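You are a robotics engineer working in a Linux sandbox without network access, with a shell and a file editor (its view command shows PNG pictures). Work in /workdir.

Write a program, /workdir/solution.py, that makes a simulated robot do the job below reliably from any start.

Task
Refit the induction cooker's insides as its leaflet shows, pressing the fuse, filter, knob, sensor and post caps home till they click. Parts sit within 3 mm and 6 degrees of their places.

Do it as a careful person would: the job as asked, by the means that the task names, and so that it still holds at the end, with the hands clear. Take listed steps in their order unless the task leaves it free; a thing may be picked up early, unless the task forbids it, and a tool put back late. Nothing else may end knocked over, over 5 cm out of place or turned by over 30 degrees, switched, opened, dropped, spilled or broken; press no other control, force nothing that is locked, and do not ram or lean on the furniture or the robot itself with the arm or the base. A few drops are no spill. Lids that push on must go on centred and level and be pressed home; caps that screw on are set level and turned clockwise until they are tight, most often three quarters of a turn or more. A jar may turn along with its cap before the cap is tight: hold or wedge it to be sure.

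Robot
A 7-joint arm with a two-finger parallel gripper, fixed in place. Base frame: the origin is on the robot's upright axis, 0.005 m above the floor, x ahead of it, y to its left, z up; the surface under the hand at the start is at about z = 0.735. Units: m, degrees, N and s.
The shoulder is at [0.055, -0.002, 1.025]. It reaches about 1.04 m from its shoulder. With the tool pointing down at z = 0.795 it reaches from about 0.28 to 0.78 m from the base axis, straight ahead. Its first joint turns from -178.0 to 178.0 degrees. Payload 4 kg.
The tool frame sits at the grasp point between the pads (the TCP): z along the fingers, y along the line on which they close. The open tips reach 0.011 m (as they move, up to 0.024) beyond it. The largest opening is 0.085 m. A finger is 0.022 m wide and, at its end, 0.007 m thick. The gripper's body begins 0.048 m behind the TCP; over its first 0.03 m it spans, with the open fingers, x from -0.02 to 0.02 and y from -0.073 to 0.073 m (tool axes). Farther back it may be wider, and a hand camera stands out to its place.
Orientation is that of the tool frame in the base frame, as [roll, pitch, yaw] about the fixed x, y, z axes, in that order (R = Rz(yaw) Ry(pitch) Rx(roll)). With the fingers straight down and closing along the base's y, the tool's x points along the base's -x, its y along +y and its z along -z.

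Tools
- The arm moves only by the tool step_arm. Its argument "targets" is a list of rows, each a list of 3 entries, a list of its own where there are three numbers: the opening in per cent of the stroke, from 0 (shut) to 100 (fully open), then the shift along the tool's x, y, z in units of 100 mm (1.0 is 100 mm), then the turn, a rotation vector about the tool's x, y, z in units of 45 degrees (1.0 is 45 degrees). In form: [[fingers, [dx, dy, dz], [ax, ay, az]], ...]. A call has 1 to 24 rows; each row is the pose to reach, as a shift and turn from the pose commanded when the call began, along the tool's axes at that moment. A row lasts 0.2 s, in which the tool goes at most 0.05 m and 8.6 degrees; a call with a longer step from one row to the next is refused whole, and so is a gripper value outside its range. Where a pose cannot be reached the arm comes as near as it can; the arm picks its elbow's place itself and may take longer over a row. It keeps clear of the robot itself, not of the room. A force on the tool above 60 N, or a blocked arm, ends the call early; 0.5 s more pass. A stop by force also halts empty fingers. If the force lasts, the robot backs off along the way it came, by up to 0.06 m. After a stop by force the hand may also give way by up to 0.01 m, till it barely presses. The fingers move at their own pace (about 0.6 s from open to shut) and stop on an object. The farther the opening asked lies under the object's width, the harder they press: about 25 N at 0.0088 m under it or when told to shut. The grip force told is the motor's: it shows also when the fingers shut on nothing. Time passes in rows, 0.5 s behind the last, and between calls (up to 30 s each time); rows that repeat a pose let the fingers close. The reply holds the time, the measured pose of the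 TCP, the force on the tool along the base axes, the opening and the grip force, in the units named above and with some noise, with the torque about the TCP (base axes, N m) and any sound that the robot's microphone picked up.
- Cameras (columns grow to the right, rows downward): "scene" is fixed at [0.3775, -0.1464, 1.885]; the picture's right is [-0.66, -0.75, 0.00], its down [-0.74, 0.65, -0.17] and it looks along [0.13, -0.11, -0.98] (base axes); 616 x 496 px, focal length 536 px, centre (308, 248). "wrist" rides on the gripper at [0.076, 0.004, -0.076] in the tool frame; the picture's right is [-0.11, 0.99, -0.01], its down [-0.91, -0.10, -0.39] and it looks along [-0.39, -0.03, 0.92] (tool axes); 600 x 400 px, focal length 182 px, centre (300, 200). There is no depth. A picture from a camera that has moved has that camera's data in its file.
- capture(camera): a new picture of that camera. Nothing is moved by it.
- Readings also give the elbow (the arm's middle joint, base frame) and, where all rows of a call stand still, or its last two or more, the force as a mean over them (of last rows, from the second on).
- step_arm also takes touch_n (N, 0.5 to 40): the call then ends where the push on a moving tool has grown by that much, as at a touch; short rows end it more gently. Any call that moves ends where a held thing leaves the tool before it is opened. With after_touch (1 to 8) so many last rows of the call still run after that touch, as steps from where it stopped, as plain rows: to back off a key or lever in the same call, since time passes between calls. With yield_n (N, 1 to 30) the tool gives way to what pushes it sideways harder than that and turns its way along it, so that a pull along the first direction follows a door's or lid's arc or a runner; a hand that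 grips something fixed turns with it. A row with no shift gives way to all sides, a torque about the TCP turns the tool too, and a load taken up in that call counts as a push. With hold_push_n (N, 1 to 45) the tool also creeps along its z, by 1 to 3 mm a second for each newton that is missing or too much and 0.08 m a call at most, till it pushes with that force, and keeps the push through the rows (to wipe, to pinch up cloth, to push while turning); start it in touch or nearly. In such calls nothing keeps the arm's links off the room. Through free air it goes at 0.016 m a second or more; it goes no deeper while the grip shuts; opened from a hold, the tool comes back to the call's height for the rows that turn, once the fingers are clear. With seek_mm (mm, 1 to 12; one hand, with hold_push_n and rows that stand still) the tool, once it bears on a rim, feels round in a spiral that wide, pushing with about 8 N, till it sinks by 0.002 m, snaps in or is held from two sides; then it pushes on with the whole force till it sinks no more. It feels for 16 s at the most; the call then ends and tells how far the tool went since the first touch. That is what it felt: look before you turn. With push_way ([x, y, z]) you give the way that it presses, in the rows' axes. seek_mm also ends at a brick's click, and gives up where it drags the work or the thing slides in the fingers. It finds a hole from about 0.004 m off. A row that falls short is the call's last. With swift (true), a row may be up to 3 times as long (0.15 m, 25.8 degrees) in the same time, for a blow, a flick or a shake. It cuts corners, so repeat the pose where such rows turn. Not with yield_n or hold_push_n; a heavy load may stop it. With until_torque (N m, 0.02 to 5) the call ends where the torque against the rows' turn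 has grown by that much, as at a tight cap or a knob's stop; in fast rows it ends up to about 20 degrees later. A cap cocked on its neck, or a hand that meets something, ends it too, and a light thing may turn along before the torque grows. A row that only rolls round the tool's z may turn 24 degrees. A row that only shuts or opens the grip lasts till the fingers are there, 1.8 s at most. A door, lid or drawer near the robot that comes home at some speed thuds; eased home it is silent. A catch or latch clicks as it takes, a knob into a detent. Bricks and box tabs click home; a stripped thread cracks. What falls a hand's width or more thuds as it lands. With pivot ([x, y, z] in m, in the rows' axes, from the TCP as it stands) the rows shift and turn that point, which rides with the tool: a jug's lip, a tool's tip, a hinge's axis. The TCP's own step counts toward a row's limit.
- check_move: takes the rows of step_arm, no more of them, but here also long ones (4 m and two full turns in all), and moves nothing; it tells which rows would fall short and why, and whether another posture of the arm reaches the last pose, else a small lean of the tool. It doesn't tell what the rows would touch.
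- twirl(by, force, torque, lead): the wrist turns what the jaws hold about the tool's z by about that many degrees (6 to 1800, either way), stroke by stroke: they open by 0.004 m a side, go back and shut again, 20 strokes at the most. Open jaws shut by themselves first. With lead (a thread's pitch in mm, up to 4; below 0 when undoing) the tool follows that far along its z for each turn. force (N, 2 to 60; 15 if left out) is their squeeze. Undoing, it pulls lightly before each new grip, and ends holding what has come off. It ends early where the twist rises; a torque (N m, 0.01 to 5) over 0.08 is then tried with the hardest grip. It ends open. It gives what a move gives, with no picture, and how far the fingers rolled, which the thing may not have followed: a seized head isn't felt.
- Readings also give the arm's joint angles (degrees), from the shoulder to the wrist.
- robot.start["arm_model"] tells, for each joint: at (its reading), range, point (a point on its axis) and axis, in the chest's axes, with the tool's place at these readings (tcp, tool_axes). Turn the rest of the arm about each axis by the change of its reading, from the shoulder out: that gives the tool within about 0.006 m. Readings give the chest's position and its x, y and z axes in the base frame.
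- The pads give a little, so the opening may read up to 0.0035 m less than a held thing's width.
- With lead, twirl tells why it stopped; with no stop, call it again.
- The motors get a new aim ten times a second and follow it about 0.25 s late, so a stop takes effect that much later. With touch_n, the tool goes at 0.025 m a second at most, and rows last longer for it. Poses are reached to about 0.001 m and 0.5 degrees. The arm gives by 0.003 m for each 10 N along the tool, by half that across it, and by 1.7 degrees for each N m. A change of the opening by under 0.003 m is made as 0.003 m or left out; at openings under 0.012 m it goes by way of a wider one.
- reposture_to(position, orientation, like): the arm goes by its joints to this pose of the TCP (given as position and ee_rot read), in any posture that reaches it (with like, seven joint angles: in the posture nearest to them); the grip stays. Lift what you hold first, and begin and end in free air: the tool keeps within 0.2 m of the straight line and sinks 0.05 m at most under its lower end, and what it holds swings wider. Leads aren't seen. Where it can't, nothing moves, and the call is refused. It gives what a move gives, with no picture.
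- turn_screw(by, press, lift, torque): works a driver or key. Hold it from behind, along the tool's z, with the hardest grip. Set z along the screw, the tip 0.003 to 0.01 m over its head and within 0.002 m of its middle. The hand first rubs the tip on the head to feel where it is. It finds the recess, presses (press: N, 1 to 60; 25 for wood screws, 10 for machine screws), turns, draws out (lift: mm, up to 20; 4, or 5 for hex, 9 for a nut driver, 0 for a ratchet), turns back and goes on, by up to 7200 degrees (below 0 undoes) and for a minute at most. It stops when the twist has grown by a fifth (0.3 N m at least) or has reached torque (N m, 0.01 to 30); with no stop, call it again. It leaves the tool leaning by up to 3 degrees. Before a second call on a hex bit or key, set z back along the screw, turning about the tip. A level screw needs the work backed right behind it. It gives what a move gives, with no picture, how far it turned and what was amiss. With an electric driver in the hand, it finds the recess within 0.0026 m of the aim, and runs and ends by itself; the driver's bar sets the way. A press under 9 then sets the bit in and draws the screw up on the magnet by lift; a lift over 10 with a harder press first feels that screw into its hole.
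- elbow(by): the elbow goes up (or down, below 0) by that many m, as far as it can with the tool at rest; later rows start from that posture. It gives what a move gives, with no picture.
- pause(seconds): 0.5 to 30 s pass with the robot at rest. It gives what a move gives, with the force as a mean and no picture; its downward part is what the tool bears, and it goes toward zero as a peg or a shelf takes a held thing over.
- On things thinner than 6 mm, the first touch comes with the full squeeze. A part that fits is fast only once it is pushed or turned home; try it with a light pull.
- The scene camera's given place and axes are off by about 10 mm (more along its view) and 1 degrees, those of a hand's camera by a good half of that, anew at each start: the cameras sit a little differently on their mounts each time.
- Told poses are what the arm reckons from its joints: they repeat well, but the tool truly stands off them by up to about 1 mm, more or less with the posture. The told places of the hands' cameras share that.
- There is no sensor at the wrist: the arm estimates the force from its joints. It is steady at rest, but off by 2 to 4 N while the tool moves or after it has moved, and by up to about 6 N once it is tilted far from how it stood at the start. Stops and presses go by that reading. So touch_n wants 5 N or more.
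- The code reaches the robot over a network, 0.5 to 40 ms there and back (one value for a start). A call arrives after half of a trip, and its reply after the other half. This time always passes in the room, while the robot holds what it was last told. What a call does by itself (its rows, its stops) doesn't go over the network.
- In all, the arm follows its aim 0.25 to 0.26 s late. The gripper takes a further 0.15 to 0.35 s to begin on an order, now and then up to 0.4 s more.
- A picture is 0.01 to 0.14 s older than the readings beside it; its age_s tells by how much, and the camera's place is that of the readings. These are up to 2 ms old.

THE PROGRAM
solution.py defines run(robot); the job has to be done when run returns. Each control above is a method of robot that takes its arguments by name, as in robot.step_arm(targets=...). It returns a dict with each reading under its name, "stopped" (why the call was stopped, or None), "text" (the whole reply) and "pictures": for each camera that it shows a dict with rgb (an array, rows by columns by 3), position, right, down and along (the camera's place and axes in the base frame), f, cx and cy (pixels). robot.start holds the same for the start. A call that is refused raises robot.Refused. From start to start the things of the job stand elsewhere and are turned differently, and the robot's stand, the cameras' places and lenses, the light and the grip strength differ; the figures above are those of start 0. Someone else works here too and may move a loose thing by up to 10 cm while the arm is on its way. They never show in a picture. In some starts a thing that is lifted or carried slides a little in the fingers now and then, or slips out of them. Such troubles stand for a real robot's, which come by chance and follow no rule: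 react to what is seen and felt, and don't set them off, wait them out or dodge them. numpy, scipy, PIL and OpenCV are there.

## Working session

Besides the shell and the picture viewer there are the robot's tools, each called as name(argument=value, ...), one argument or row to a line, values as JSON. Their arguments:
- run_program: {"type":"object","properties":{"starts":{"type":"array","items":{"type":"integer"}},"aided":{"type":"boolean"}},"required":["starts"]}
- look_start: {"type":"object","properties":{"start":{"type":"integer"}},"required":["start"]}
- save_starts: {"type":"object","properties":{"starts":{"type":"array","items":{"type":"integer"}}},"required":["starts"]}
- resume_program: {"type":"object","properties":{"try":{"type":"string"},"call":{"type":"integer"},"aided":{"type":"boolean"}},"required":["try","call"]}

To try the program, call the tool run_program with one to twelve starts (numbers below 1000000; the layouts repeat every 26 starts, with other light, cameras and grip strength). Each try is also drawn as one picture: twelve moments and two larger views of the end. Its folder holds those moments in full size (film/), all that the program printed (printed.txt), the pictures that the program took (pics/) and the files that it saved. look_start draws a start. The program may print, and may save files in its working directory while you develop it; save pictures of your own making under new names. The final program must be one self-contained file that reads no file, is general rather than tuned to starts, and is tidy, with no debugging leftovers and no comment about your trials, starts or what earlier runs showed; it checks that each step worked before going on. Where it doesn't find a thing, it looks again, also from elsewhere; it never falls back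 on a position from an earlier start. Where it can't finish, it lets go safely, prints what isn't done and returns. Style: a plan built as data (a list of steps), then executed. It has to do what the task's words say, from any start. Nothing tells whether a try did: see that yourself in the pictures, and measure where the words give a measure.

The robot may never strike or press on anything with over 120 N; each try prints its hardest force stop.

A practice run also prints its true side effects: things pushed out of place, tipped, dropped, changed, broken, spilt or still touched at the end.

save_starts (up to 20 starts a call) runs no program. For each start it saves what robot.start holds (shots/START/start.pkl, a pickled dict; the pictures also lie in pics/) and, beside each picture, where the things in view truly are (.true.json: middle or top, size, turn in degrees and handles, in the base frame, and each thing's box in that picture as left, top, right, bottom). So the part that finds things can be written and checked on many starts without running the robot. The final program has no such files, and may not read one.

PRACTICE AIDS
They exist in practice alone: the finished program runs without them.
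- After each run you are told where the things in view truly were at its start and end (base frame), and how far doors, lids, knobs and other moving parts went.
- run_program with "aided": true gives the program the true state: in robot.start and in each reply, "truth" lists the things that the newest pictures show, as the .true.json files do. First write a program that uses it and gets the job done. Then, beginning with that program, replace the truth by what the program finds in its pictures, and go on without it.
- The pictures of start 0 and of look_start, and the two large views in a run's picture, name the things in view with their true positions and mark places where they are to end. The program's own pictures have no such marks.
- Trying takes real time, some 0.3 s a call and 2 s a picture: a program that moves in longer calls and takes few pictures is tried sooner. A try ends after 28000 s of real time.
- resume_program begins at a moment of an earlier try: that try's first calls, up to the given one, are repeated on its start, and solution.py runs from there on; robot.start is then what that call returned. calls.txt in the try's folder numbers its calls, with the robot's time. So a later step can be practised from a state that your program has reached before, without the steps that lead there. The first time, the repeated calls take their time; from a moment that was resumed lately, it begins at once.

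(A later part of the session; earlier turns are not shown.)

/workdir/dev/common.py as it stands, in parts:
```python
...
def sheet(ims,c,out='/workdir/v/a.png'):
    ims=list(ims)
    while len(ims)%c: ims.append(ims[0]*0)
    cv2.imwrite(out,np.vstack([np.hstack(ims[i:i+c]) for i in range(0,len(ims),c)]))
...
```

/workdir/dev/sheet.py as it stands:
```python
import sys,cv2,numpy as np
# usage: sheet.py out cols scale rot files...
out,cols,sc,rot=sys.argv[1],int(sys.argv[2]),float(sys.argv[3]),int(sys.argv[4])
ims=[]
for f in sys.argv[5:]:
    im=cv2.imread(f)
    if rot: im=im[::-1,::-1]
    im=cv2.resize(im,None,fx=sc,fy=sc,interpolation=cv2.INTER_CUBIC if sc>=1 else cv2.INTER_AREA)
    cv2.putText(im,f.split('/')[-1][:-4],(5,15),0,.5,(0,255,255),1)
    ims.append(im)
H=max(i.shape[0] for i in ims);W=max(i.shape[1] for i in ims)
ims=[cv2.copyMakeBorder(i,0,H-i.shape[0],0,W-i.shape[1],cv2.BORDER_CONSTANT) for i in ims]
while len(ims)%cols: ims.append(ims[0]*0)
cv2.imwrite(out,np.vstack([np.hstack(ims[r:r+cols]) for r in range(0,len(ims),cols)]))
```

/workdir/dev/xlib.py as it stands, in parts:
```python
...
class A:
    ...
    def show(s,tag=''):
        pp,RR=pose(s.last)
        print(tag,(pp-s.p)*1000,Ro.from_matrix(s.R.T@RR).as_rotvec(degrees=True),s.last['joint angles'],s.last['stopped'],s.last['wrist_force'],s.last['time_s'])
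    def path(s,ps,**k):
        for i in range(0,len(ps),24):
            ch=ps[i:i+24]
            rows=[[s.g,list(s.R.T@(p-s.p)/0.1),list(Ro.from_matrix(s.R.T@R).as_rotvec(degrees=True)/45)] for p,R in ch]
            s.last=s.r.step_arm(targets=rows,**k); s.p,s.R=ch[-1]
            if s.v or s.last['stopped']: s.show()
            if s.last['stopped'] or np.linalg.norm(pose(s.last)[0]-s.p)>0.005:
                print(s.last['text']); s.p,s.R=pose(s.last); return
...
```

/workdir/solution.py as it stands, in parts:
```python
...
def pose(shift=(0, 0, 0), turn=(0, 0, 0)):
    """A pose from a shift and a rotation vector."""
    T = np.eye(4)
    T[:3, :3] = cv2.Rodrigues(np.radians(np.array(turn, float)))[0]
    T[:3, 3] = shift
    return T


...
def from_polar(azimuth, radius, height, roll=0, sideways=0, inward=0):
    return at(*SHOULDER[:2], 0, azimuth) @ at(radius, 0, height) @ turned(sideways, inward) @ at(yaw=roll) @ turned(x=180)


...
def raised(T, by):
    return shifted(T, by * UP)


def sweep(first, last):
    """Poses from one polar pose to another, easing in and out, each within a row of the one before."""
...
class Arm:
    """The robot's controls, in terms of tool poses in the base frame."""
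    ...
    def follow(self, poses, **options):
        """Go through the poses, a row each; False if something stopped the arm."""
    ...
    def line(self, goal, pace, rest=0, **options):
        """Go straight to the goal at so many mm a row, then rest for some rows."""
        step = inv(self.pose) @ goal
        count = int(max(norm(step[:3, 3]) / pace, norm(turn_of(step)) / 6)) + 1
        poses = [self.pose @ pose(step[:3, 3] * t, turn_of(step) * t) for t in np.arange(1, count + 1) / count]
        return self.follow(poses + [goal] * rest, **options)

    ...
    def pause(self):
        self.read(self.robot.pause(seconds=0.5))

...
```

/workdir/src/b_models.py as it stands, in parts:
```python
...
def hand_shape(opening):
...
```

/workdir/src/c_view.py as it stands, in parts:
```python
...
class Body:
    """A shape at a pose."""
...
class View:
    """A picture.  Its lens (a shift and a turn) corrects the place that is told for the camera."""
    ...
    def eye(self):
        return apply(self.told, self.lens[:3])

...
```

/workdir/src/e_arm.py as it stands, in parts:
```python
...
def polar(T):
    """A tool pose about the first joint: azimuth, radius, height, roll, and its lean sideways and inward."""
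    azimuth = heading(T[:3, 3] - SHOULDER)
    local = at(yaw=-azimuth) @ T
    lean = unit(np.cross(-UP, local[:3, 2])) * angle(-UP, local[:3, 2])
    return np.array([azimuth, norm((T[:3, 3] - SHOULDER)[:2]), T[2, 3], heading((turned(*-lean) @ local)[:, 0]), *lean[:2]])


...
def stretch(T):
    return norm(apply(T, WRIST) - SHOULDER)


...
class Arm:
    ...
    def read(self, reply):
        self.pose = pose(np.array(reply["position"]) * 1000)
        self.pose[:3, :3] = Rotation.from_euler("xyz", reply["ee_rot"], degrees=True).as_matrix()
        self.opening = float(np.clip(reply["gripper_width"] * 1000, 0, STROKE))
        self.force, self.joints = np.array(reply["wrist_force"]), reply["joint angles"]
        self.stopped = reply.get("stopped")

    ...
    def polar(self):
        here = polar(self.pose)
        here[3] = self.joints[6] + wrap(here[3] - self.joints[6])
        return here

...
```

```bash
cd /workdir && cut -c1-230 runs/007_start7/log.txt | sed 's/the commanded pose now lies.*//' | head -190
```

```text
[4 0]    >> pause {'seconds': 0.5} None {'mean force': [1.89, 0.73, 0.62]}
[7 0]    >> pause {'seconds': 0.5} None {'mean force': [4.18, -2.53, -0.43]}
[10 0]    >> pause {'seconds': 0.5} None {'mean force': [3.82, 2.25, 1.16]}
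[13 0]    >> pause {'seconds': 0.5} None {'mean force': [3.63, -0.06, -1.37]}
[16 0]    >> pause {'seconds': 0.5} None {'mean force': [2.34, 0.02, -0.88]}
[19 1]    >> pause {'seconds': 0.5} None {'mean force': [2.47, -0.9, -0.12]}
[20 1] lens fingers [ 2.42 -2.96  1.09  0.01  0.    0.02] 0.141
[20 1] lens [ 8.1  -0.04  8.28  0.39 -0.25 -0.01] [ 351.26 -427.88  745.  ] [   0.04   -0.13 -143.67] 0.994 0.680
[20 1] ===== power board
[20 2] hold 19.852 0 51.691 [-26.51 676.59 772.52  78.51  -0.    -0.  ]
[22 2]    >> pause {'seconds': 0.5} None {'mean force': [4.9, 0.48, 0.05]}
[23 2] refit [0.65 0.07 0.04] [-0.    0.    0.05] 0.587
[25 2]    >> pause {'seconds': 0.5} None {'mean force': [2.78, 0.15, -0.56]}
[26 2] refit [0.07 0.17 0.11] [-0.    0.    0.01] 0.549
[27 2] at grip [-0.01  0.18  0.27]
[28 2]    >> step_arm {} None {'mean force': [2.5, 0.93, 0.59]}
[28 2] width 51.500 51.691
[29 2]    >> pause {'seconds': 0.5} None {'mean force': [2.06, -1.09, 1.6]}
[30 2] refit [-0.05 -0.07  0.08] [-0.  0. -0.] 0.505
[30 2] in hand [-0.15 -0.12  0.04] [-0.1  -0.21  0.05]
[35 2]    >> pause {'seconds': 0.5} None {'mean force': [4.74, 0.8, -2.62]}
[36 2] held [ 0.23 -0.07 -0.51] [ 0.   -0.12 -0.08] 0.457 51.500
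[36 2] cooker [-0.09  0.49  0.03] [ 0.03  0.04 -0.02] 0.707
[37 2] above [-0.6  -0.4  -0.06] [0.15 0.01 0.06]
[38 2]    >> pause {'seconds': 0.5} None {'mean force': [3.19, 0.65, -4.32]}
[39 2] held [ 0.13 -0.04 -0.17] [-0.05 -0.08 -0.07] 0.442 51.500
[39 2] cooker [-0.19 -0.14 -0.16] [0.02 0.03 0.01] 0.615
[40 2] above [ 0.14 -0.28  0.84] [0.12 0.02 0.08]
[41 2]    >> pause {'seconds': 0.5} None {'mean force': [3.17, -0.67, -2.15]}
[42 2]    >> step_arm {'touch_n': 8} stopped in row 14: the force on the tool changed by as much as was asked; 
[43 2]    >> pause {'seconds': 0.5} None {'mean force': [2.56, 0.42, -0.95]}
[43 2] down [ 0.84 -0.08  0.31] [2.4 0.8 0.8] None
[44 2]    >> pause {'seconds': 0.5} None {'mean force': [2.57, 0.21, -0.66]}
[45 2] held [ 0.07 -0.07 -0.38] [-0.09 -0.07 -0.02] 0.435 51.500
[46 2]    >> step_arm {} None {'mean force': [2.95, 0.3, 0.05]}
[48 2]    >> pause {'seconds': 0.5} None {'mean force': [3.2, 1.63, -2.23]}
[49 2] cooker [0.41 0.04 0.01] [-0.01 -0.04  0.06] 0.531
[49 2] refit [0.15 0.   0.1 ] [-0.    0.    0.35] 0.454
[49 2] ===== heat sink
[49 2] hold 20.492 0 35.786 [-18.33 505.65 780.82  80.33  -0.    -0.  ]
[52 2]    >> pause {'seconds': 0.5} None {'mean force': [2.47, 0.32, -0.71]}
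[53 2] refit [ 0.85  0.03 -0.  ] [-0.   0.  -0.1] 0.809
[55 2]    >> pause {'seconds': 0.5} None {'mean force': [4.4, 0.82, -0.53]}
[56 2] refit [-0.05 -0.04  0.01] [-0.    0.    0.05] 0.815
[57 2] at grip [0.02 0.45 0.43]
[58 2]    >> step_arm {} None {'mean force': [4.11, 0.47, 2.02]}
[58 2] width 35.500 35.786
[59 2]    >> pause {'seconds': 0.5} None {'mean force': [4.17, 0.6, 1.9]}
[60 2] refit [0.42 0.05 0.03] [-0.    0.    0.26] 0.782
[60 2] in hand [ 0.36 -0.06 -0.65] [-0.4  -0.11  0.09]
[65 2]    >> pause {'seconds': 0.5} None {'mean force': [4.24, 0.57, 0.25]}
[66 2] held [-0.1  -0.08 -0.09] [-0.   -0.38  0.05] 0.802 35.500
[66 3] cooker [-0.25 -0.13  0.2 ] [ 0.    0.   -0.05] 0.587
[67 3] above [-0.14 -1.13  0.37] [-0.15 -0.4  -0.02]
[68 3]    >> pause {'seconds': 0.5} None {'mean force': [2.48, -0.46, 0.51]}
[69 3] held [ 0.05 -0.07 -0.35] [ 0.02 -0.36  0.05] 0.789 35.500
[69 3] cooker [-0.03  0.1   0.1 ] [-0.01  0.   -0.01] 0.571
[70 3] above [-0.08  0.52 -0.03] [ 0.36  0.   -0.03]
[71 3]    >> pause {'seconds': 0.5} None {'mean force': [2.28, 0.31, -0.22]}
[72 3]    >> step_arm {'touch_n': 8} stopped in row 17: the force on the tool changed by as much as was asked; 
[73 3]    >> pause {'seconds': 0.5} None {'mean force': [4.82, -1.13, 1.6]}
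[73 3] down [-0.66 -0.15  0.26] [ 5.  -1.2  1.8] None
[74 3]    >> pause {'seconds': 0.5} None {'mean force': [4.75, -1.13, 1.76]}
[75 3] held [ 0.12  0.13 -0.21] [-0.   -0.33  0.02] 0.790 35.500
[76 3]    >> step_arm {} None {'mean force': [4.7, -1.27, 1.72]}
[78 3]    >> pause {'seconds': 0.5} None {'mean force': [1.53, 1.11, -0.45]}
[79 3] cooker [-0.46 -0.15 -0.22] [-0.01 -0.11 -0.13] 0.604
[79 3] refit [-0.02  0.21  0.35] [-0.    0.    0.13] 0.836
[79 3] ===== fuse
[79 4] hold 94.290 30 9.543 [-31.57 468.86 781.3  -82.43 -29.74  -3.95]
[83 4]    >> pause {'seconds': 0.5} None {'mean force': [2.22, -2.5, 1.9]}
[84 4] refit [ 0.52 -0.01 -0.  ] [-0.    0.    0.32] 0.674
[86 4]    >> pause {'seconds': 0.5} None {'mean force': [0.69, -1.73, 0.06]}
[87 4] refit [-0.    0.12 -0.  ] [-0.    0.   -0.34] 0.708
[88 4] at grip [-0.48  0.8   0.06]
[89 4]    >> step_arm {} None {'mean force': [3.08, -1.8, -0.4]}
[89 4] width 9.400 9.543
[90 4]    >> pause {'seconds': 0.5} None {'mean force': [3.08, -2.13, -0.46]}
[91 4] refit [ 0.1   0.03 -0.  ] [-0.    0.   -2.98] 0.507
[91 4] in hand [-0.06 -1.2   0.32] [-1.35 -0.21  2.85]
[96 4]    >> pause {'seconds': 0.5} None {'mean force': [2.99, 1.86, -2.16]}
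[97 4] held [-0.66  0.14  0.91] [-0.03 -1.41  0.05] 0.547 9.400
[97 4] cooker [ 1.09 -0.02  0.06] [-0.01  0.02  0.14] 0.663
[98 4] above [-0.4  -0.    0.14] [-0.11 -0.26 -0.06]
[99 4]    >> pause {'seconds': 0.5} None {'mean force': [2.91, 0.35, 0.99]}
[100 4] held [0.05 0.04 0.11] [-0.01  0.22  0.02] 0.522 9.400
[100 4] cooker [-0.02  0.16 -0.18] [-0.    0.03  0.03] 0.655
[101 4] above [0.14 0.64 0.6 ] [-0.11  0.31 -0.03]
[102 4]    >> pause {'seconds': 0.5} None {'mean force': [3.93, 0.84, 1.37]}
[103 4]    >> step_arm {'touch_n': 8} stopped in row 10: the force on the tool changed by as much as was asked; 
[104 4]    >> pause {'seconds': 0.5} None {'mean force': [5.94, -1.58, 1.5]}
[104 4] down [ 0.05 -0.57  5.51] [ 6.1 -1.8  1.7] None
[105 4]    >> pause {'seconds': 0.5} None {'mean force': [5.99, -1.73, 1.7]}
[106 4] held [-0.83  0.02  0.69] [-0.03 -1.16  0.05] 0.507 9.400
[107 4]    >> step_arm {'hold_push_n': 12, 'push_way': [-0.5075383629607043, 0.0060152574493564925, 0.8616081631466748]} None {'mean force': [4.81, 1.4, 9.76]}
[107 4] pressed 12 [ 0.25 -0.87  3.61] [ 5.   2.1 11.4] None
[108 4]    >> step_arm {'hold_push_n': 25, 'push_way': [-0.5090414157503713, 0.007511295853592281, 0.8607092525850162]} None {'mean force': [3.09, 4.21, 22.26], 'heard': 'snap'}
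[108 4] pressed 25 [ 0.35 -1.17  0.41] [ 2.6  4.8 24.3] None
[109 4]    >> step_arm {'hold_push_n': 40, 'push_way': [-0.5075383629607041, 0.009022794556405672, 0.8615819167679656]} None {'mean force': [-0.16, 9.25, 38.15]}
[109 4] pressed 40 [ 0.65 -1.57  0.31] [-1.   9.3 39.1] None
[110 4] relaxed [ 0.65 -1.57  0.41] [ 2.2  5.1 22.9] None
[111 4]    >> pause {'seconds': 0.5} None {'mean force': [2.17, 5.03, 22.88]}
[112 4] held [-0.54  0.12  1.07] [-0.02 -0.99  0.03] 0.450 9.400
[113 4]    >> step_arm {} None {'mean force': [3.18, 0.71, 2.89]}
[115 4]    >> pause {'seconds': 0.5} None {'mean force': [4.74, -0.63, -1.51]}
[116 4] cooker [-0.47  0.28  0.33] [-0.01  0.01  0.14] 0.629
[116 5] refit [ 0.35 -0.93 -1.01] [-0.    0.   -0.46] 0.658
[116 5] ===== filter
[116 5] hold 20.984 0 25.845 [-14.43 601.99 780.68  23.43  -0.    -0.  ]
[120 5]    >> pause {'seconds': 0.5} None {'mean force': [2.82, -0.55, 0.47]}
[121 5] refit [ 0.55 -0.01 -0.  ] [ 0.   -0.   -0.07] 0.707
[123 5]    >> pause {'seconds': 0.5} None {'mean force': [4.63, -1.04, 1.61]}
[124 5] refit [ 0.03 -0.   -0.  ] [-0.  0. -0.] 0.678
[125 5] at grip [-0.2   0.76  0.67]
[126 5]    >> step_arm {} None {'mean force': [5.12, 3.61, -1.37]}
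[126 5] width 25.700 25.845
[127 5]    >> pause {'seconds': 0.5} None {'mean force': [5.39, 3.68, -1.45]}
[128 5] refit [ 0.11 -0.3  -0.  ] [-0.    0.   -1.08] 0.530
[128 5] in hand [ 0.27 -0.45  0.63] [0.   0.3  0.96]
[134 5]    >> pause {'seconds': 0.5} None {'mean force': [3.24, 2.28, 0.25]}
[135 5] held [-0.74  0.36  0.23] [ 0.08  0.83 -0.1 ] 0.640 25.700
[135 5] cooker [-0.21 -0.64 -0.02] [-0.01  0.07 -0.07] 0.499
[136 5] above [0.11 0.7  0.56] [ 0.03 -0.06  0.02]
[137 5]    >> pause {'seconds': 0.5} None {'mean force': [2.28, 1.03, -0.04]}
[138 5] held [-1.2   0.11  0.79] [ 0.06 -1.74 -0.14] 0.662 25.700
[138 5] cooker [0.17 0.01 0.12] [0.01 0.04 0.02] 0.472
[139 5] above [-0.14 -0.48 -0.06] [-0.04 -0.09  0.04]
[140 5]    >> pause {'seconds': 0.5} None {'mean force': [4.56, 1.59, 0.6]}
[141 5]    >> step_arm {'touch_n': 8} stopped in row 14: the force on the tool changed by as much as was asked; 
[142 5]    >> pause {'seconds': 0.5} None {'mean force': [3.13, -0.12, 0.39]}
[142 5] down [ 0.11 -0.38  0.91] [ 3.  -0.1  0.2] None
[143 5]    >> pause {'seconds': 0.5} None {'mean force': [3.19, -0.17, 0.3]}
[144 5] held [-0.98  0.12  1.02] [ 0.06 -1.13 -0.11] 0.644 25.700
[145 5]    >> step_arm {'hold_push_n': 12, 'push_way': [-0.0034906514152237317, 0.0017453177327606492, 0.9999923845803572]} None {'mean force': [1.14, 3.03, 11.14]}
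[145 5] pressed 12 [ 0.11 -0.48  0.61] [ 1.1  3.1 11.6] None
[146 5]    >> step_arm {'hold_push_n': 25, 'push_way': [-0.0017453283658983095, 0.00349064609865885, 0.9999923845803574]} None {'mean force': [-0.59, 6.51, 23.55]}
[146 5] pressed 25 [ 0.11 -0.48  0.51] [-0.7  6.5 24.9] None
[147 5]    >> step_arm {'hold_push_n': 40, 'push_way': [-0.0017453283658983088, 0.005235955856592884, 0.9999847691815926]} None {'mean force': [-3.08, 10.96, 38.57], 'heard': 'snap'}
[147 5] pressed 40 [ 0.11 -0.48 -0.29] [-4.3 12.  40.3] None
[148 5] relaxed [ 0.11 -0.48 -0.29] [-0.9  4.6 17.3] None
[149 5]    >> pause {'seconds': 0.5} None {'mean force': [-1.11, 5.63, 17.48]}
[150 5] held [-1.05  0.31  1.07] [ 0.1  -1.22 -0.11] 0.586 25.700
[151 5]    >> step_arm {} None {'mean force': [2.77, 0.35, 0.05]}
[153 5]    >> pause {'seconds': 0.5} None {'mean force': [3.49, 0.86, 0.4]}
[154 5] cooker [ 0.01 -0.   -0.18] [ 0.   -0.01  0.02] 0.479
[154 5] refit [-0.47 -0.2   0.24] [-0.   -0.    0.27] 0.803
[154 5] ===== fan
[154 5] hold 13.210 0 55.667 [ -1.14 504.1  769.74  -6.86  -0.     0.  ]
[158 5]    >> pause {'seconds': 0.5} None {'mean force': [3.51, -0.28, 0.69]}
[159 5] refit [ 0.17 -0.29  0.01] [ 0.    0.   -0.28] 0.767
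[161 5]    >> pause {'seconds': 0.5} None {'mean force': [1.5, 1.17, -0.96]}
[162 5] refit [ 0.01 -0.06  0.03] [0.   0.   0.05] 0.741
[163 5] at grip [-0.19 -0.02  0.49]
[164 5]    >> step_arm {} None {'mean force': [3.52, 1.19, 0.23]}
[164 5] width 55.800 55.667
[165 5]    >> pause {'seconds': 0.5} None {'mean force': [3.64, 1.21, 0.71]}
[166 5] refit [0.2  0.14 0.02] [ 0.    0.   -0.07] 0.595
[166 5] in hand [ 0.35 -0.25 -0.01] [ 0.   -0.01 -0.01]
[171 5]    >> pause {'seconds': 0.5} None {'mean force': [1.53, 1.83, -2.6]}
[172 6] held [-0.03  0.32 -0.18] [-0.01 -0.11  0.05] 0.556 55.800
[172 6] cooker [-0.24  0.12 -0.06] [ 0.01 -0.04  0.  ] 0.538
[173 6] above [-0.5  -0.12  0.07] [-0.26  0.04 -0.21]
[174 6]    >> pause {'seconds': 0.5} None {'mean force': [0.97, 2.17, -0.11]}
[175 6] held [ 0.29  0.16 -0.21] [-0.02 -0.01  0.02] 0.583 55.800
[175 6] cooker [0.22 0.   0.06] [-0.   -0.04 -0.03] 0.547
[176 6] above [0.89 0.33 0.05] [ 0.21 -0.09  0.26]
[177 6]    >> pause {'seconds': 0.5} None {'mean force': [3.76, 0.19, -1.71]}
[178 6]    >> step_arm {'touch_n': 8} stopped in row 18: the force on the tool changed by as much as was asked; 
[179 6]    >> pause {'seconds': 0.5} None {'mean force': [3.4, 1.57, 0.82]}
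[179 6] down [ 0.45 -0.19  0.07] [3.3 1.5 0.7] None
[180 6]    >> pause {'seconds': 0.5} None {'mean force': [3.4, 1.55, 0.72]}
[181 6] held [-0.25  0.3  -0.35] [-0.05 -0.    0.02] 0.590 55.800
[182 6]    >> step_arm {} None {'mean force': [3.39, 1.49, 0.57]}
[184 6]    >> pause {'seconds': 0.5} None {'mean force': [3.78, 1.54, -0.97]}
[185 6] cooker [ 0.03  0.05 -0.25] [-0.    0.02 -0.02] 0.555
[185 6] refit [ 0.45 -0.18  0.39] [0.   0.   0.04] 0.703
[185 6] ===== display board
[185 6] hold 23.288 12 41.750 [-20.17 392.13 773.63 -10.83  -0.     0.  ]
[188 6]    >> pause {'seconds': 0.5} None {'mean force': [3.21, 0.11, 1.61]}
[189 6] refit [0.54 0.   0.02] [ 0.    0.   -0.16] 0.708
[191 6]    >> pause {'seconds': 0.5} None {'mean force': [3.78, 1.19, 1.73]}
[192 6] refit [ 0.08 -0.    0.04] [ 0.    0.   -0.03] 0.729
[193 6] at grip [ 0.37  0.48 -0.11]
[194 6]    >> step_arm {} None {'mean force': [2.81, 0.8, -0.51]}
[194 6] width 41.700 41.750
[195 6]    >> pause {'seconds': 0.5} None {'mean force': [2.94, 0.64, -0.45]}
[196 6] refit [-0.57 -0.09  0.05] [ 0.  0. -0.] 0.666
[196 6] in hand [-0.72 -0.16 -0.04] [ 0.1  -0.   -0.11]
[201 6]    >> pause {'seconds': 0.5} None {'mean force': [2.2, 2.68, 1.09]}
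[202 6] held [ 0.24 -0.37 -0.59] [-0.26 -0.5  -0.14] 0.616 41.700
```

```bash
cd /workdir && cut -c1-230 runs/007_start7/log.txt | sed -n '191,$p' | grep -v -E ">> pause|>> step_arm \{\} None|above|at grip" | sed -e 's/the commanded pose now lies.*//' -e "s/'push_way': [^]]*]//" -e 's/the force on the tool changed by as much as was asked//' -e "s/'mean force': [^]]*]//" | head -75
```

```text
[202 6] cooker [-0.12 -0.11  0.37] [ 0.01 -0.01  0.04] 0.697
[205 6] held [ 0.62  0.19 -0.7 ] [-0.29 -0.57 -0.19] 0.630 41.700
[205 6] cooker [-0.22 -0.45  0.1 ] [-0.01 -0.    0.04] 0.689
[208 6]    >> step_arm {'touch_n': 8} stopped in row 14: ; 
[209 6] down [ 0.48  0.31 -0.28] [5.8 0.9 0. ] None
[211 6] held [ 0.63  0.01 -0.99] [-0.19 -1.65 -0.13] 0.502 41.700
[215 7] cooker [ 0.09 -0.06 -0.12] [ 0.01 -0.    0.01] 0.678
[215 7] refit [-0.12 -0.55  0.44] [ 0.    0.   -0.05] 0.607
[215 7] ===== knob
[215 7] hold 12.992 0 25.448 [-35.44 344.91 771.75   1.44  -0.    -0.  ]
[219 7] refit [0.58 0.03 0.  ] [-0. -0.  0.] 0.701
[222 7] refit [ 0.15  0.01 -0.  ] [-0. -0. -0.] 0.623
[224 7] width 25.700 25.448
[226 7] refit [-0.02 -0.5  -0.  ] [-0. -0. -0.] 0.429
[226 7] in hand [ 0.29  0.6  -0.65] [-0.2  0.1  0.1]
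[232 7] held [-0.29 -0.53  0.58] [-0.01  0.68 -0.  ] 0.572 25.700
[232 8] cooker [0.14 0.02 0.04] [-0.04  0.   -0.08] 0.598
[235 8] held [-0.83 -0.43  1.06] [-0.    0.61 -0.  ] 0.571 25.700
[235 8] cooker [-0.    0.25 -0.22] [-0.02  0.01 -0.  ] 0.613
[238 8]    >> step_arm {'touch_n': 8} stopped in row 14: ; 
[239 8] down [-0.05 -0.05  1.55] [ 3.2  1.3 -1.1] None
[241 8] held [-0.46 -0.8   1.05] [-0.05  0.78 -0.  ] 0.615 25.700
[242 8]    >> step_arm {'hold_push_n': 12, } None {}
[242 8] pressed 12 [-0.15 -0.15  1.35] [ 1.5  4.4 12.1] None
[243 8]    >> step_arm {'hold_push_n': 25, } None {}
[243 8] pressed 25 [-0.15 -0.15  1.25] [-0.1  7.3 25.5] None
[244 8]    >> step_arm {'hold_push_n': 40, } None {, 'heard': 'snap'}
[244 8] pressed 40 [-0.35  0.15  0.15] [-1.1  9.3 40.4] None
[245 8] relaxed [-0.35  0.15  0.15] [ 1.7  4.2 16. ] None
[247 8] held [-0.91 -0.66  0.99] [-0.01  0.39 -0.  ] 0.601 25.700
[251 8] cooker [ 0.21 -0.25  0.01] [-0.01  0.02  0.  ] 0.585
[251 8] refit [ 0.27 -0.17 -0.71] [-0. -0.  0.] 0.604
[251 8] ===== sleeve
[251 9] hold 14.110 0 15.905 [-76.28 565.12 781.09   1.28  -0.    -0.  ]
[255 9] refit [ 0.83 -1.25 -0.  ] [ 0.  0. -0.] 0.566
[258 9] refit [-0.14  0.1  -0.  ] [ 0.  0. -0.] 0.569
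[260 9] width 15.600 15.905
[262 9] refit [-0.4   0.34 -0.  ] [ 0.  0. -0.] 0.445
[262 9] in hand [-0.81  0.32  0.31] [-0.  -0.1  0. ]
[267 9] held [ 0.03 -0.26  0.16] [ 0.01 -0.67  0.  ] 0.553 15.600
[267 9] cooker [-0.68  0.79 -0.16] [ 0.05 -0.12  0.01] 0.599
[270 9] held [ 0.66 -0.48 -0.34] [ 0.04 -1.    0.  ] 0.577 15.600
[270 9] cooker [0.32 0.06 0.2 ] [ 0.04 -0.08  0.04] 0.597
[274 9]    >> step_arm {'touch_n': 8} stopped in row 17: ; 
[275 9] down [ 0.18 -0.33 -0.36] [1.2 0.  1.7] None
[277 9] held [-0.85 -0.07  0.92] [0.01 1.07 0.  ] 0.341 15.600
[281 9] cooker [-0.16 -0.3   0.03] [-0.01 -0.03  0.  ] 0.578
[281 9] refit [ 0.85  0.21 -0.22] [-0.  0.  0.] 0.598
[281 9] ===== sleeve
[281 11] hold 26.032 12 15.905 [-49.3  733.79 782.85   2.3    0.48 -11.99]
[285 11] refit [0.72 0.03 0.  ] [-0.  0.  0.] 0.593
[288 11] refit [ 0.2  -0.07  0.  ] [0. 0. 0.] 0.577
[290 11] width 15.600 15.905
[292 11] refit [-0.24  0.19  0.  ] [0. 0. 0.] 0.468
[292 11] in hand [-0.53  0.29 -0.37] [ 0.02 -0.   -0.1 ]
[297 11] held [ 0.63 -0.1  -0.37] [-0.01 -0.81 -0.  ] 0.592 15.600
[297 12] cooker [ 0.23 -0.1  -0.48] [ 0.06  0.05 -0.01] 0.629
[300 12] held [-1.03 -0.33  1.37] [0.   1.45 0.  ] 0.566 15.600
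[300 12] cooker [0.09 0.09 0.  ] [0.04 0.03 0.01] 0.618
[305 12] down [ 0.12 -0.69  0.39] [0.4 2.  6.1] None
[307 12] held [-0.69 -0.17  0.8 ] [ 0.02 -0.31  0.  ] 0.504 15.600
[311 12] cooker [-0.03  0.11  0.38] [-0.    0.05  0.  ] 0.578
[311 12] refit [ 0.12 -0.07  0.55] [-0. -0.  0.] 0.513
[311 12] ===== sleeve
[311 13] hold 14.092 0 15.905 [-80.32 517.37 781.09   1.32  -0.    -0.  ]
[315 13] refit [ 0.23 -0.83  0.  ] [-0.  0. -0.] 0.623
[318 13] refit [ 0.05 -0.02  0.  ] [-0.  0. -0.] 0.607
[320 13] width 15.600 15.905
[322 13] refit [-0.47 -0.13 -0.  ] [ 0.  0. -0.] 0.488
[322 13] in hand [ 0.17  0.02 -0.29] [-0.  -0.2  0. ]
[327 13] held [-0.12  0.04  0.18] [ 0.06 -1.58  0.  ] 0.464 15.600
[327 13] cooker [ 0.17 -0.57  0.13] [-0.04  0.02 -0.01] 0.676
[330 13] held [-0.24 -0.01  0.13] [ 0.01 -1.48  0.  ] 0.500 15.600
[330 13] cooker [-0.22  0.14 -0.04] [-0.03  0.01 -0.01] 0.678
[334 13]    >> step_arm {'touch_n': 8} stopped in row 18: ; 
```

View /workdir/runs/007_start7/film.png

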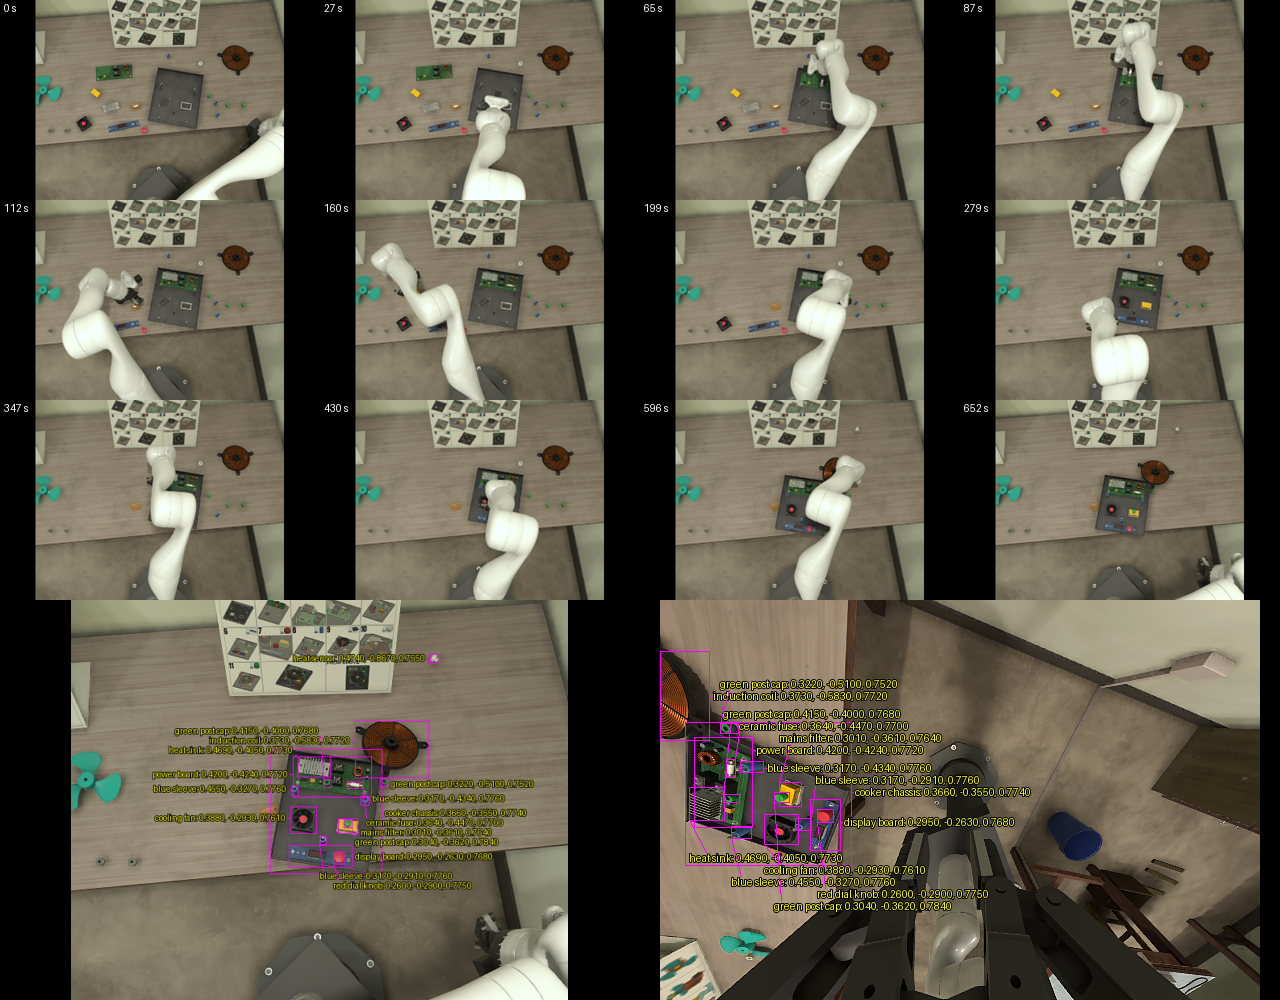

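```bash
cd /workdir && cut -c1-230 runs/007_start7/log.txt | sed -n '/===== coil/,/===== post/p' | grep -v -E ">> pause|>> step_arm \{\} None" | sed -e 's/the commanded pose now lies.*//' -e "s/'push_way': [^]]*]//" -e 's/the force on the tool changed by as much as was asked//' -e "s/'mean force': [^]]*]//" | head -24; P=runs/007_start7/pics; python dev/sheet.py v/a.png 3 1 1 $(ls $P/*wrist.png | awk -F/ '{n=substr($4,1,3)+0; if(n>342 && n<368) print}' | head -6); sed -n 345,360p runs/007_start7/calls.txt | cut -c1-150
```

```text
[341 13] ===== coil
[341 14] hold 43.217 30 31.810 [-74.19 841.36 780.41   3.19   1.67 -29.95]
[345 14] refit [ 0.61 -0.66  0.02] [ 0.   -0.    0.08] 0.513
[348 14] refit [-0.05 -0.08  0.07] [ 0.   -0.    0.02] 0.532
[349 14] at grip [-0.4   0.11  0.47]
[350 14] width 31.600 31.810
[352 14] refit [-0.56  0.15  0.09] [-0.  -0.  -0.1] 0.501
[352 14] in hand [ 0.31  0.54 -0.62] [0.1  0.   0.18]
[354 14]    >> step_arm {} stopped in row 4: the arm was blocked; the commanded pose is now the measured one {'stops so far': 1, 'stopped in row 4': 'the arm was blocked; the commanded pose is now the measured one'}
[357 14] held [ 0.67 -0.63  0.49] [ 0.7  -2.07 -0.81] 0.293 31.600
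[357 14] cooker [-0.14 -0.19  0.32] [-0.   -0.   -0.06] 0.044
[358 14] above [ 0.04  0.64 -0.42] [-0.1   0.07  0.11]
[360 14] held [-0.12 -0.38  1.18] [ 0.48 -1.25 -1.11] 0.298 31.600
[360 14] cooker [-0.26 -0.91 -1.22] [-0.    0.   -0.14] 0.049
[361 14] above [-0.1  -0.02 -0.07] [ 0.02  0.06 -0.1 ]
[363 14]    >> step_arm {'touch_n': 8} stopped in row 6: ; 
[364 14] down [ 0.19  0.13 15.33] [ 1.6  0.  -6.9] None
[366 14] held [-0.19 -0.64  1.02] [ 0.53 -1.2  -1.01] 0.295 31.600
[370 15] cooker [0.4  0.15 0.39] [-0.    0.    0.11] 0.117
[370 15] refit [0.45 0.31 0.6 ] [ 0.   -0.   -0.08] 0.085
[370 15] ===== heat sensor
[370 19] hold 42.603 6 21.869 [-62.64 728.32 779.63   4.64   0.49  -5.98]
[373 19] refit [0.9 0.3 0. ] [ 0.  0. -0.] 0.062
[376 19] refit [-1.12 -0.31  0.  ] [ 0.  0. -0.] 0.060
345 442.4 s capture
346 443.8 s step_arm
347 444.8 s pause
348 444.8 s capture
349 446.9 s step_arm
350 448.2 s step_arm
351 449.2 s pause
352 449.2 s capture
353 450.4 s step_arm
354 452.3 s step_arm
355 455.6 s step_arm
356 456.7 s pause
357 456.7 s capture
358 458.1 s step_arm
359 459.1 s pause
360 459.1 s capture
```

View /workdir/v/a.png

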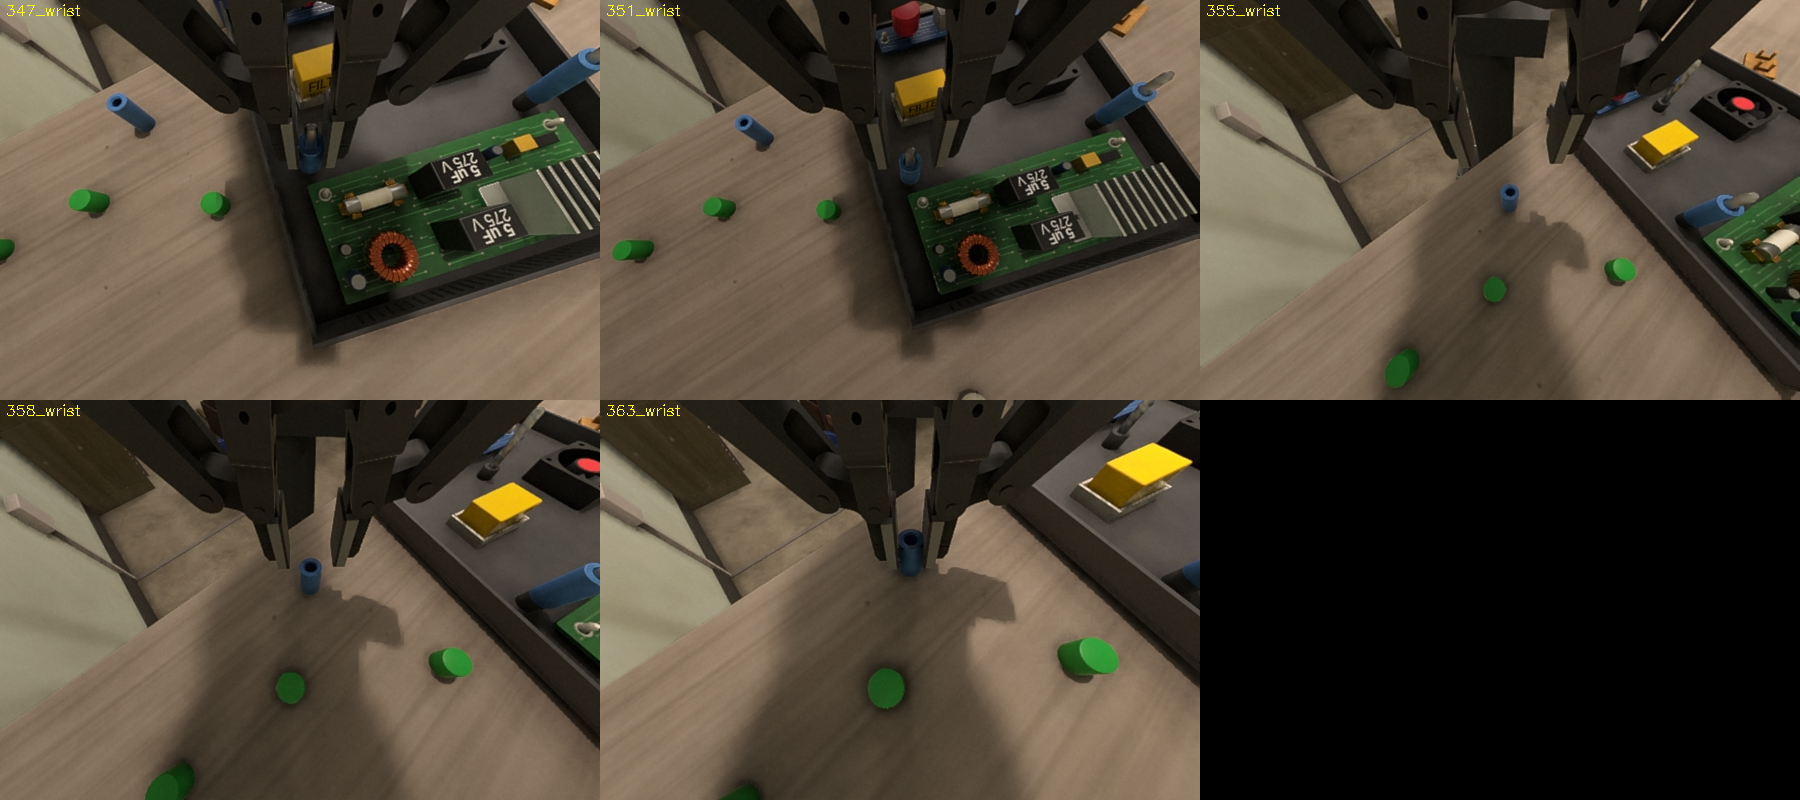

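```bash
cd /workdir && cat >> dev/common.py <<'E'
KINDS={k.name:k for k in list(globals().values()) if isinstance(k,Kind)}
def load_shots(d):
    S=pickle.load(open(d+'/shots.pkl','rb'));F=sorted(glob.glob(d+'/pics/*.png'),key=lambda f:int(os.path.basename(f).split('_')[0]))[2:]
    for s,f in zip(S,F): s['file']=f
    return S
def shot_view(s):
    p=dict(s['picture'],rgb=cv2.imread(s['file'])[:,:,::-1]);v=View(p,s['lens'])
    if s['camera']=='wrist': v.hand=Body(hand_shape(round(s['opening'],1)),s['tool'])
    return v
def shot_bodies(s,*keys): return [Body(KINDS[n].shape,(s['tool'] if k=='held' else np.eye(4))@T,sc) for k in keys for n,T,sc in s[k]]
E
cat > dev/show.py <<'E'
exec(open('/workdir/dev/common.py').read())
# show.py run first last [cols] [scale]
S=[s for s in load_shots(sys.argv[1]) if int(sys.argv[2])<=s['call']<=int(sys.argv[3])];ims=[];sc=float(sys.argv[5]) if len(sys.argv)>5 else 1
for s in S:
    im=cv2.imread(s['file']);im=cv2.resize(im[::-1,::-1] if s['camera']=='wrist' else im,(int(600*sc),int(400*sc)),interpolation=cv2.INTER_AREA if sc<=1 else cv2.INTER_CUBIC);cv2.putText(im,str(s['call']),(5,15),0,.5,(0,255,255));ims.append(im)
sheet(ims,int(sys.argv[4]) if len(sys.argv)>4 else 3)
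E
python dev/show.py runs/007_start7 345 366; python - <<'E'
exec(open('/workdir/dev/common.py').read())
for s in load_shots('/workdir/runs/007_start7'):
    if 344<s['call']<358: print(s['call'],polar(s['tool']),stretch(s['tool']))
E
```

```text
345 [-74.27 840.78 846.2    3.37   1.75 -29.75] 693.1271960213512
348 [-74.14 842.87 806.2    2.9    1.7  -30.05] 689.6971269098453
352 [-74.17 841.94 779.9    3.31   1.55 -29.96] 687.8233119370757
357 [-55.36 521.8  857.7  -28.14 -13.91 -26.01] 407.0239545618763
```

View /workdir/v/a.png

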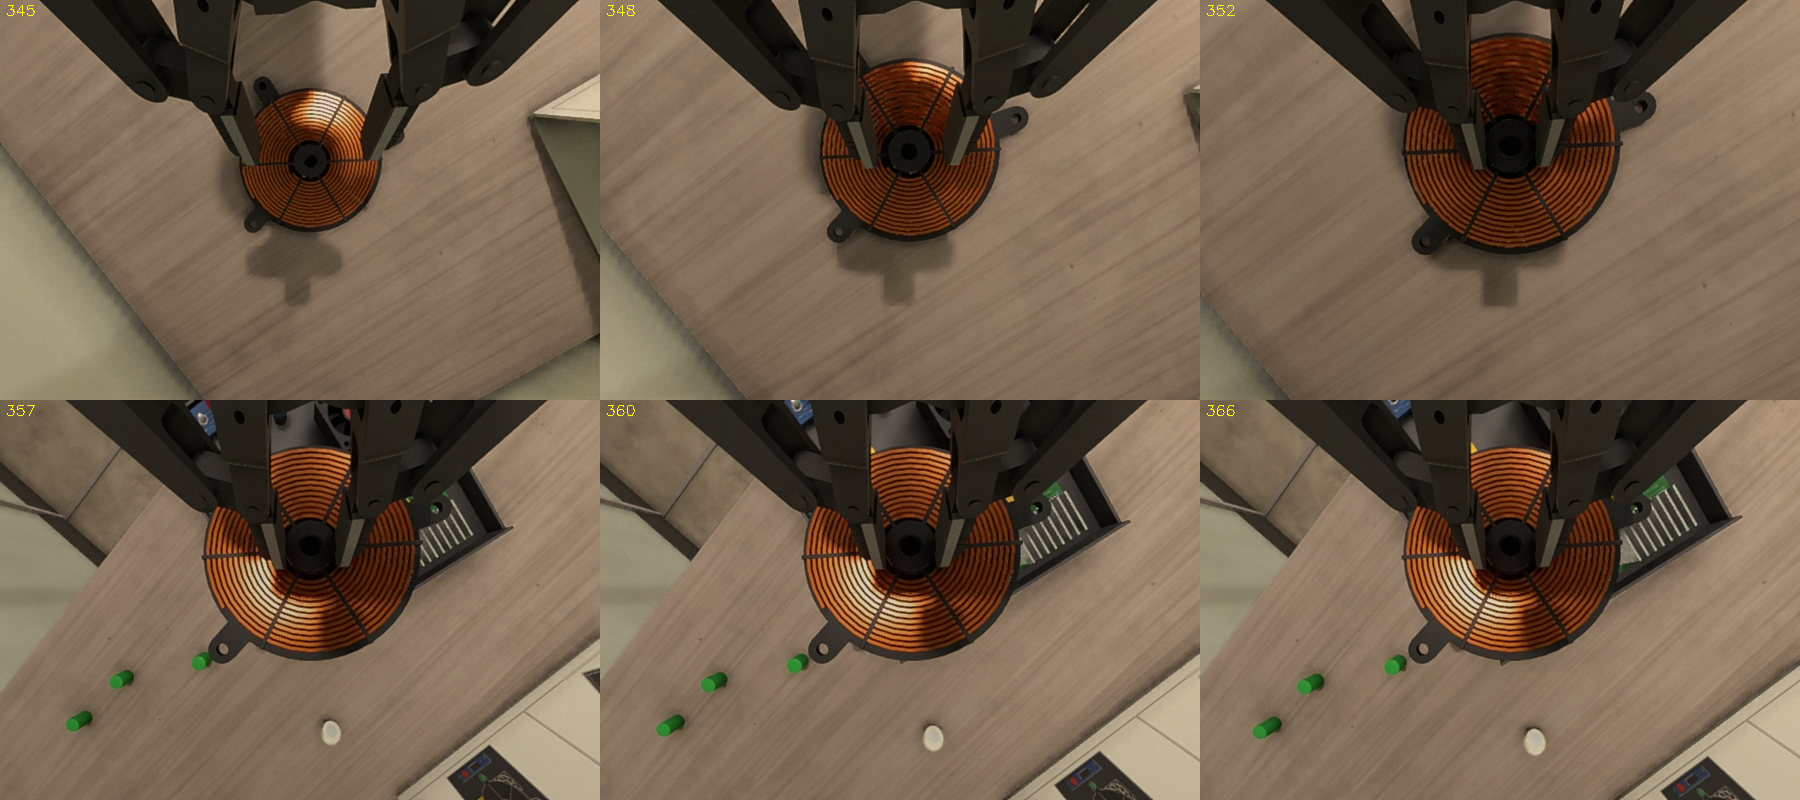

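```bash
cd /workdir && cat > /tmp/t.py <<'E'
def run(robot):
    a=Arm(robot);a.asked=22
    def sh(t): print(t,polar(a.pose),round(stretch(a.pose)),a.force,a.joints,a.opening,a.stopped and a.stopped[:40])
    sh('start');T=a.pose
    a.line(raised(T,15),5);sh(15);a.pause();sh('p')
    for k in range(4):
        a.line(raised(a.pose,15),5);sh('+15')
    a.pause();sh('p')
    for k in range(5):
        p=a.polar;p[1]-=15;a.line(from_polar(*p),5);sh('in')
    robot.capture(camera='wrist')
E
cat src/*.py dev/hooks.py /tmp/t.py > solution.py
```

```text
(no output)
```

resume_program(
  try="007_start7",
  call=352,
)

```text
start 7: the program ran to its end; ended at 466 s after 13 calls; force stops 0; side effects: wc coil is still touched; picture: runs/008_start7/film.png
truly, at the start (base frame, m): cooker chassis middle [0.351, -0.427, 0.774], turned -144.0 degrees; power board middle [0.672, -0.292, 0.758], turned -128.0 degrees; heat sink middle [0.54, -0.159, 0.757], turned -118.0 degrees; cooling fan middle [0.564, -0.01, 0.753], turned 172.0 degrees; display board middle [0.424, -0.142, 0.754], turned -121.0 degrees; induction coil middle [0.282, -0.807, 0.753], turned -131.0 degrees; blue sleeve middle [0.194, -0.549, 0.758], turned -45.0 degrees; blue sleeve middle [0.541, -0.559, 0.758], turned 13.0 degrees; blue sleeve middle [0.147, -0.51, 0.758], turned -124.0 degrees; ceramic fuse middle [0.457, -0.251, 0.757], turned 66.0 degrees; mains filter middle [0.643, -0.15, 0.756], turned 9.0 degrees; red dial knob middle [0.341, -0.2, 0.752], turned -154.0 degrees; heat sensor middle [0.396, -0.649, 0.753], turned -103.0 degrees; green post cap middle [0.147, -0.587, 0.752], turned -135.0 degrees; green post cap middle [0.093, -0.645, 0.752], turned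 -75.0 degrees; green post cap middle [0.243, -0.556, 0.752], turned 134.0 degrees
truly, at the end (base frame, m): cooker chassis middle [0.351, -0.427, 0.774], turned -143.0 degrees; power board middle [0.403, -0.497, 0.772], turned -143.0 degrees; heat sink middle [0.451, -0.48, 0.773], turned -143.0 degrees; cooling fan middle [0.374, -0.367, 0.761], turned 127.0 degrees; display board middle [0.282, -0.335, 0.768], turned -143.0 degrees; induction coil middle [0.256, -0.72, 0.77], turned -131.0 degrees; blue sleeve middle [0.441, -0.402, 0.776], turned -7.0 degrees; blue sleeve middle [0.3, -0.506, 0.776], turned -8.0 degrees; blue sleeve middle [0.303, -0.363, 0.776], turned -98.0 degrees; ceramic fuse middle [0.347, -0.52, 0.77], turned 37.0 degrees; mains filter middle [0.286, -0.432, 0.764], turned -143.0 degrees; red dial knob middle [0.246, -0.361, 0.775], turned 96.0 degrees; heat sensor middle [0.396, -0.649, 0.753], turned -103.0 degrees; green post cap middle [0.093, -0.645, 0.752], turned -75.0 degrees; green post cap middle [0.243, -0.556, 0.752], turned 134.0 degrees; cooker leaflet middle [0.704, -0.612, 0.881], turned -132.0 degrees
start [-74.18 841.98 780.     3.23   1.51 -30.06] 687 [ 3.1 -0.5  3.3] [-76.8, 70.6, -6.1, 41.8, 5.3, 37.8, 2.0] 31.6 None
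15 [-74.18 839.41 780.2    3.22   1.48 -29.46] 688 [ 3.  -2.6 -5.5] [-76.8, 70.4, -6.0, 41.7, 5.3, 38.6, 2.0] 31.6 None
p [-74.15 839.21 780.3    3.32   1.61 -29.26] 688 [ 2.3 -0.7 -6.1] [-76.8, 70.5, -6.2, 41.3, 5.2, 39.1, 2.2] 31.6 None
+15 [-74.15 835.28 780.1    3.27   1.36 -28.57] 688 [ 2.  -3.6  0.6] [-76.6, 70.3, -5.8, 41.6, 5.1, 39.7, 2.1] 31.6 stopped in row 4: the arm was blocked; t
+15 [-74.13 830.87 781.7    3.23   1.54 -27.26] 690 [ 0.6 -0.8 -0.9] [-76.7, 70.2, -6.0, 40.9, 4.9, 41.8, 2.3] 31.6 None
+15 [-74.14 828.24 780.9    3.36   1.31 -26.97] 689 [ 2.6 -0.3 -5. ] [-76.5, 70.0, -5.5, 41.2, 4.8, 42.0, 2.2] 31.6 stopped in row 3: the arm was blocked; t
+15 [-74.1  824.33 782.5    3.2    1.44 -25.76] 691 [ 3.7 -0.2 -4.7] [-76.5, 70.1, -5.7, 40.2, 4.6, 44.1, 2.3] 31.6 None
p [-74.09 824.07 782.     3.24   1.29 -25.97] 689 [ 2.9 -2.3 -5.4] [-76.4, 69.9, -5.6, 40.8, 4.7, 43.5, 2.3] 31.6 None
in [-74.08 808.08 781.1    3.18   1.42 -25.46] 676 [ 3.3 -0.8 -7.9] [-76.7, 67.3, -5.6, 46.8, 4.7, 40.5, 2.0] 31.6 None
in [-74.13 793.23 782.4    3.23   1.44 -25.56] 661 [ 3.3 -0.7 -9.1] [-77.0, 64.9, -5.5, 52.4, 4.7, 37.4, 1.8] 31.6 None
in [-74.14 782.06 797.1    3.22   1.4  -26.46] 646 [ 2.4 -0.7 -8.7] [-77.2, 61.6, -5.4, 57.6, 4.7, 34.6, 1.5] 31.6 None
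in [-74.12 767.59 796.5    3.2    1.39 -26.46] 632 [ 3.1 -2.6 -7.1] [-77.3, 59.7, -5.3, 62.2, 4.8, 31.9, 1.3] 31.6 None
in [-74.18 752.2  797.     3.25   1.41 -26.46] 616 [ 2.8 -1.7 -8. ] [-77.5, 57.7, -5.2, 66.7, 4.8, 29.3, 1.2] 31.6 None
```

```bash
cd /workdir && cat > /tmp/t.py <<'E'
def run(robot):
    a=Arm(robot);a.asked=22
    def tq():
        j=np.radians(a.joints);return 9.81*(2.091*np.sin(j[1])+.939*np.sin(j[1]+j[3])+.316*np.sin(j[1]+j[3]+j[5]))
    def go(*p): a.follow(sweep(a.polar,np.array(p,float)))
    p=a.polar;p[1]-=95;p[2]+=8;a.line(from_polar(*p),5)
    a.line(raised(a.pose,70),5)
    for lean,r0 in((30,770),(15,740),(45,790),(58,810)):
        go(-78,r0-40,860,0,0,-lean)
        for r in range(r0,r0+110,15):
            if stretch(from_polar(-78,r,850,0,0,-lean))>718: break
            go(-78,r,835,0,0,-lean);a.pause();z=a.pose[2,3];f=a.force[2];t=tq()
            a.line(raised(a.pose,12),4,1);dz=a.pose[2,3]-z
            print(lean,r,'z %.1f dz %.1f tq %.2f +load %.2f f %.1f %.1f'%(z,dz,t,t+6.5*r/1000,f,a.force[2]),a.joints[1],bool(a.stopped))
            if dz<5: break
        go(-78,r0-40,850,0,0,-lean)
    robot.capture(camera='wrist')
E
cat src/*.py dev/hooks.py /tmp/t.py > solution.py
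```

```text
(no output)
```

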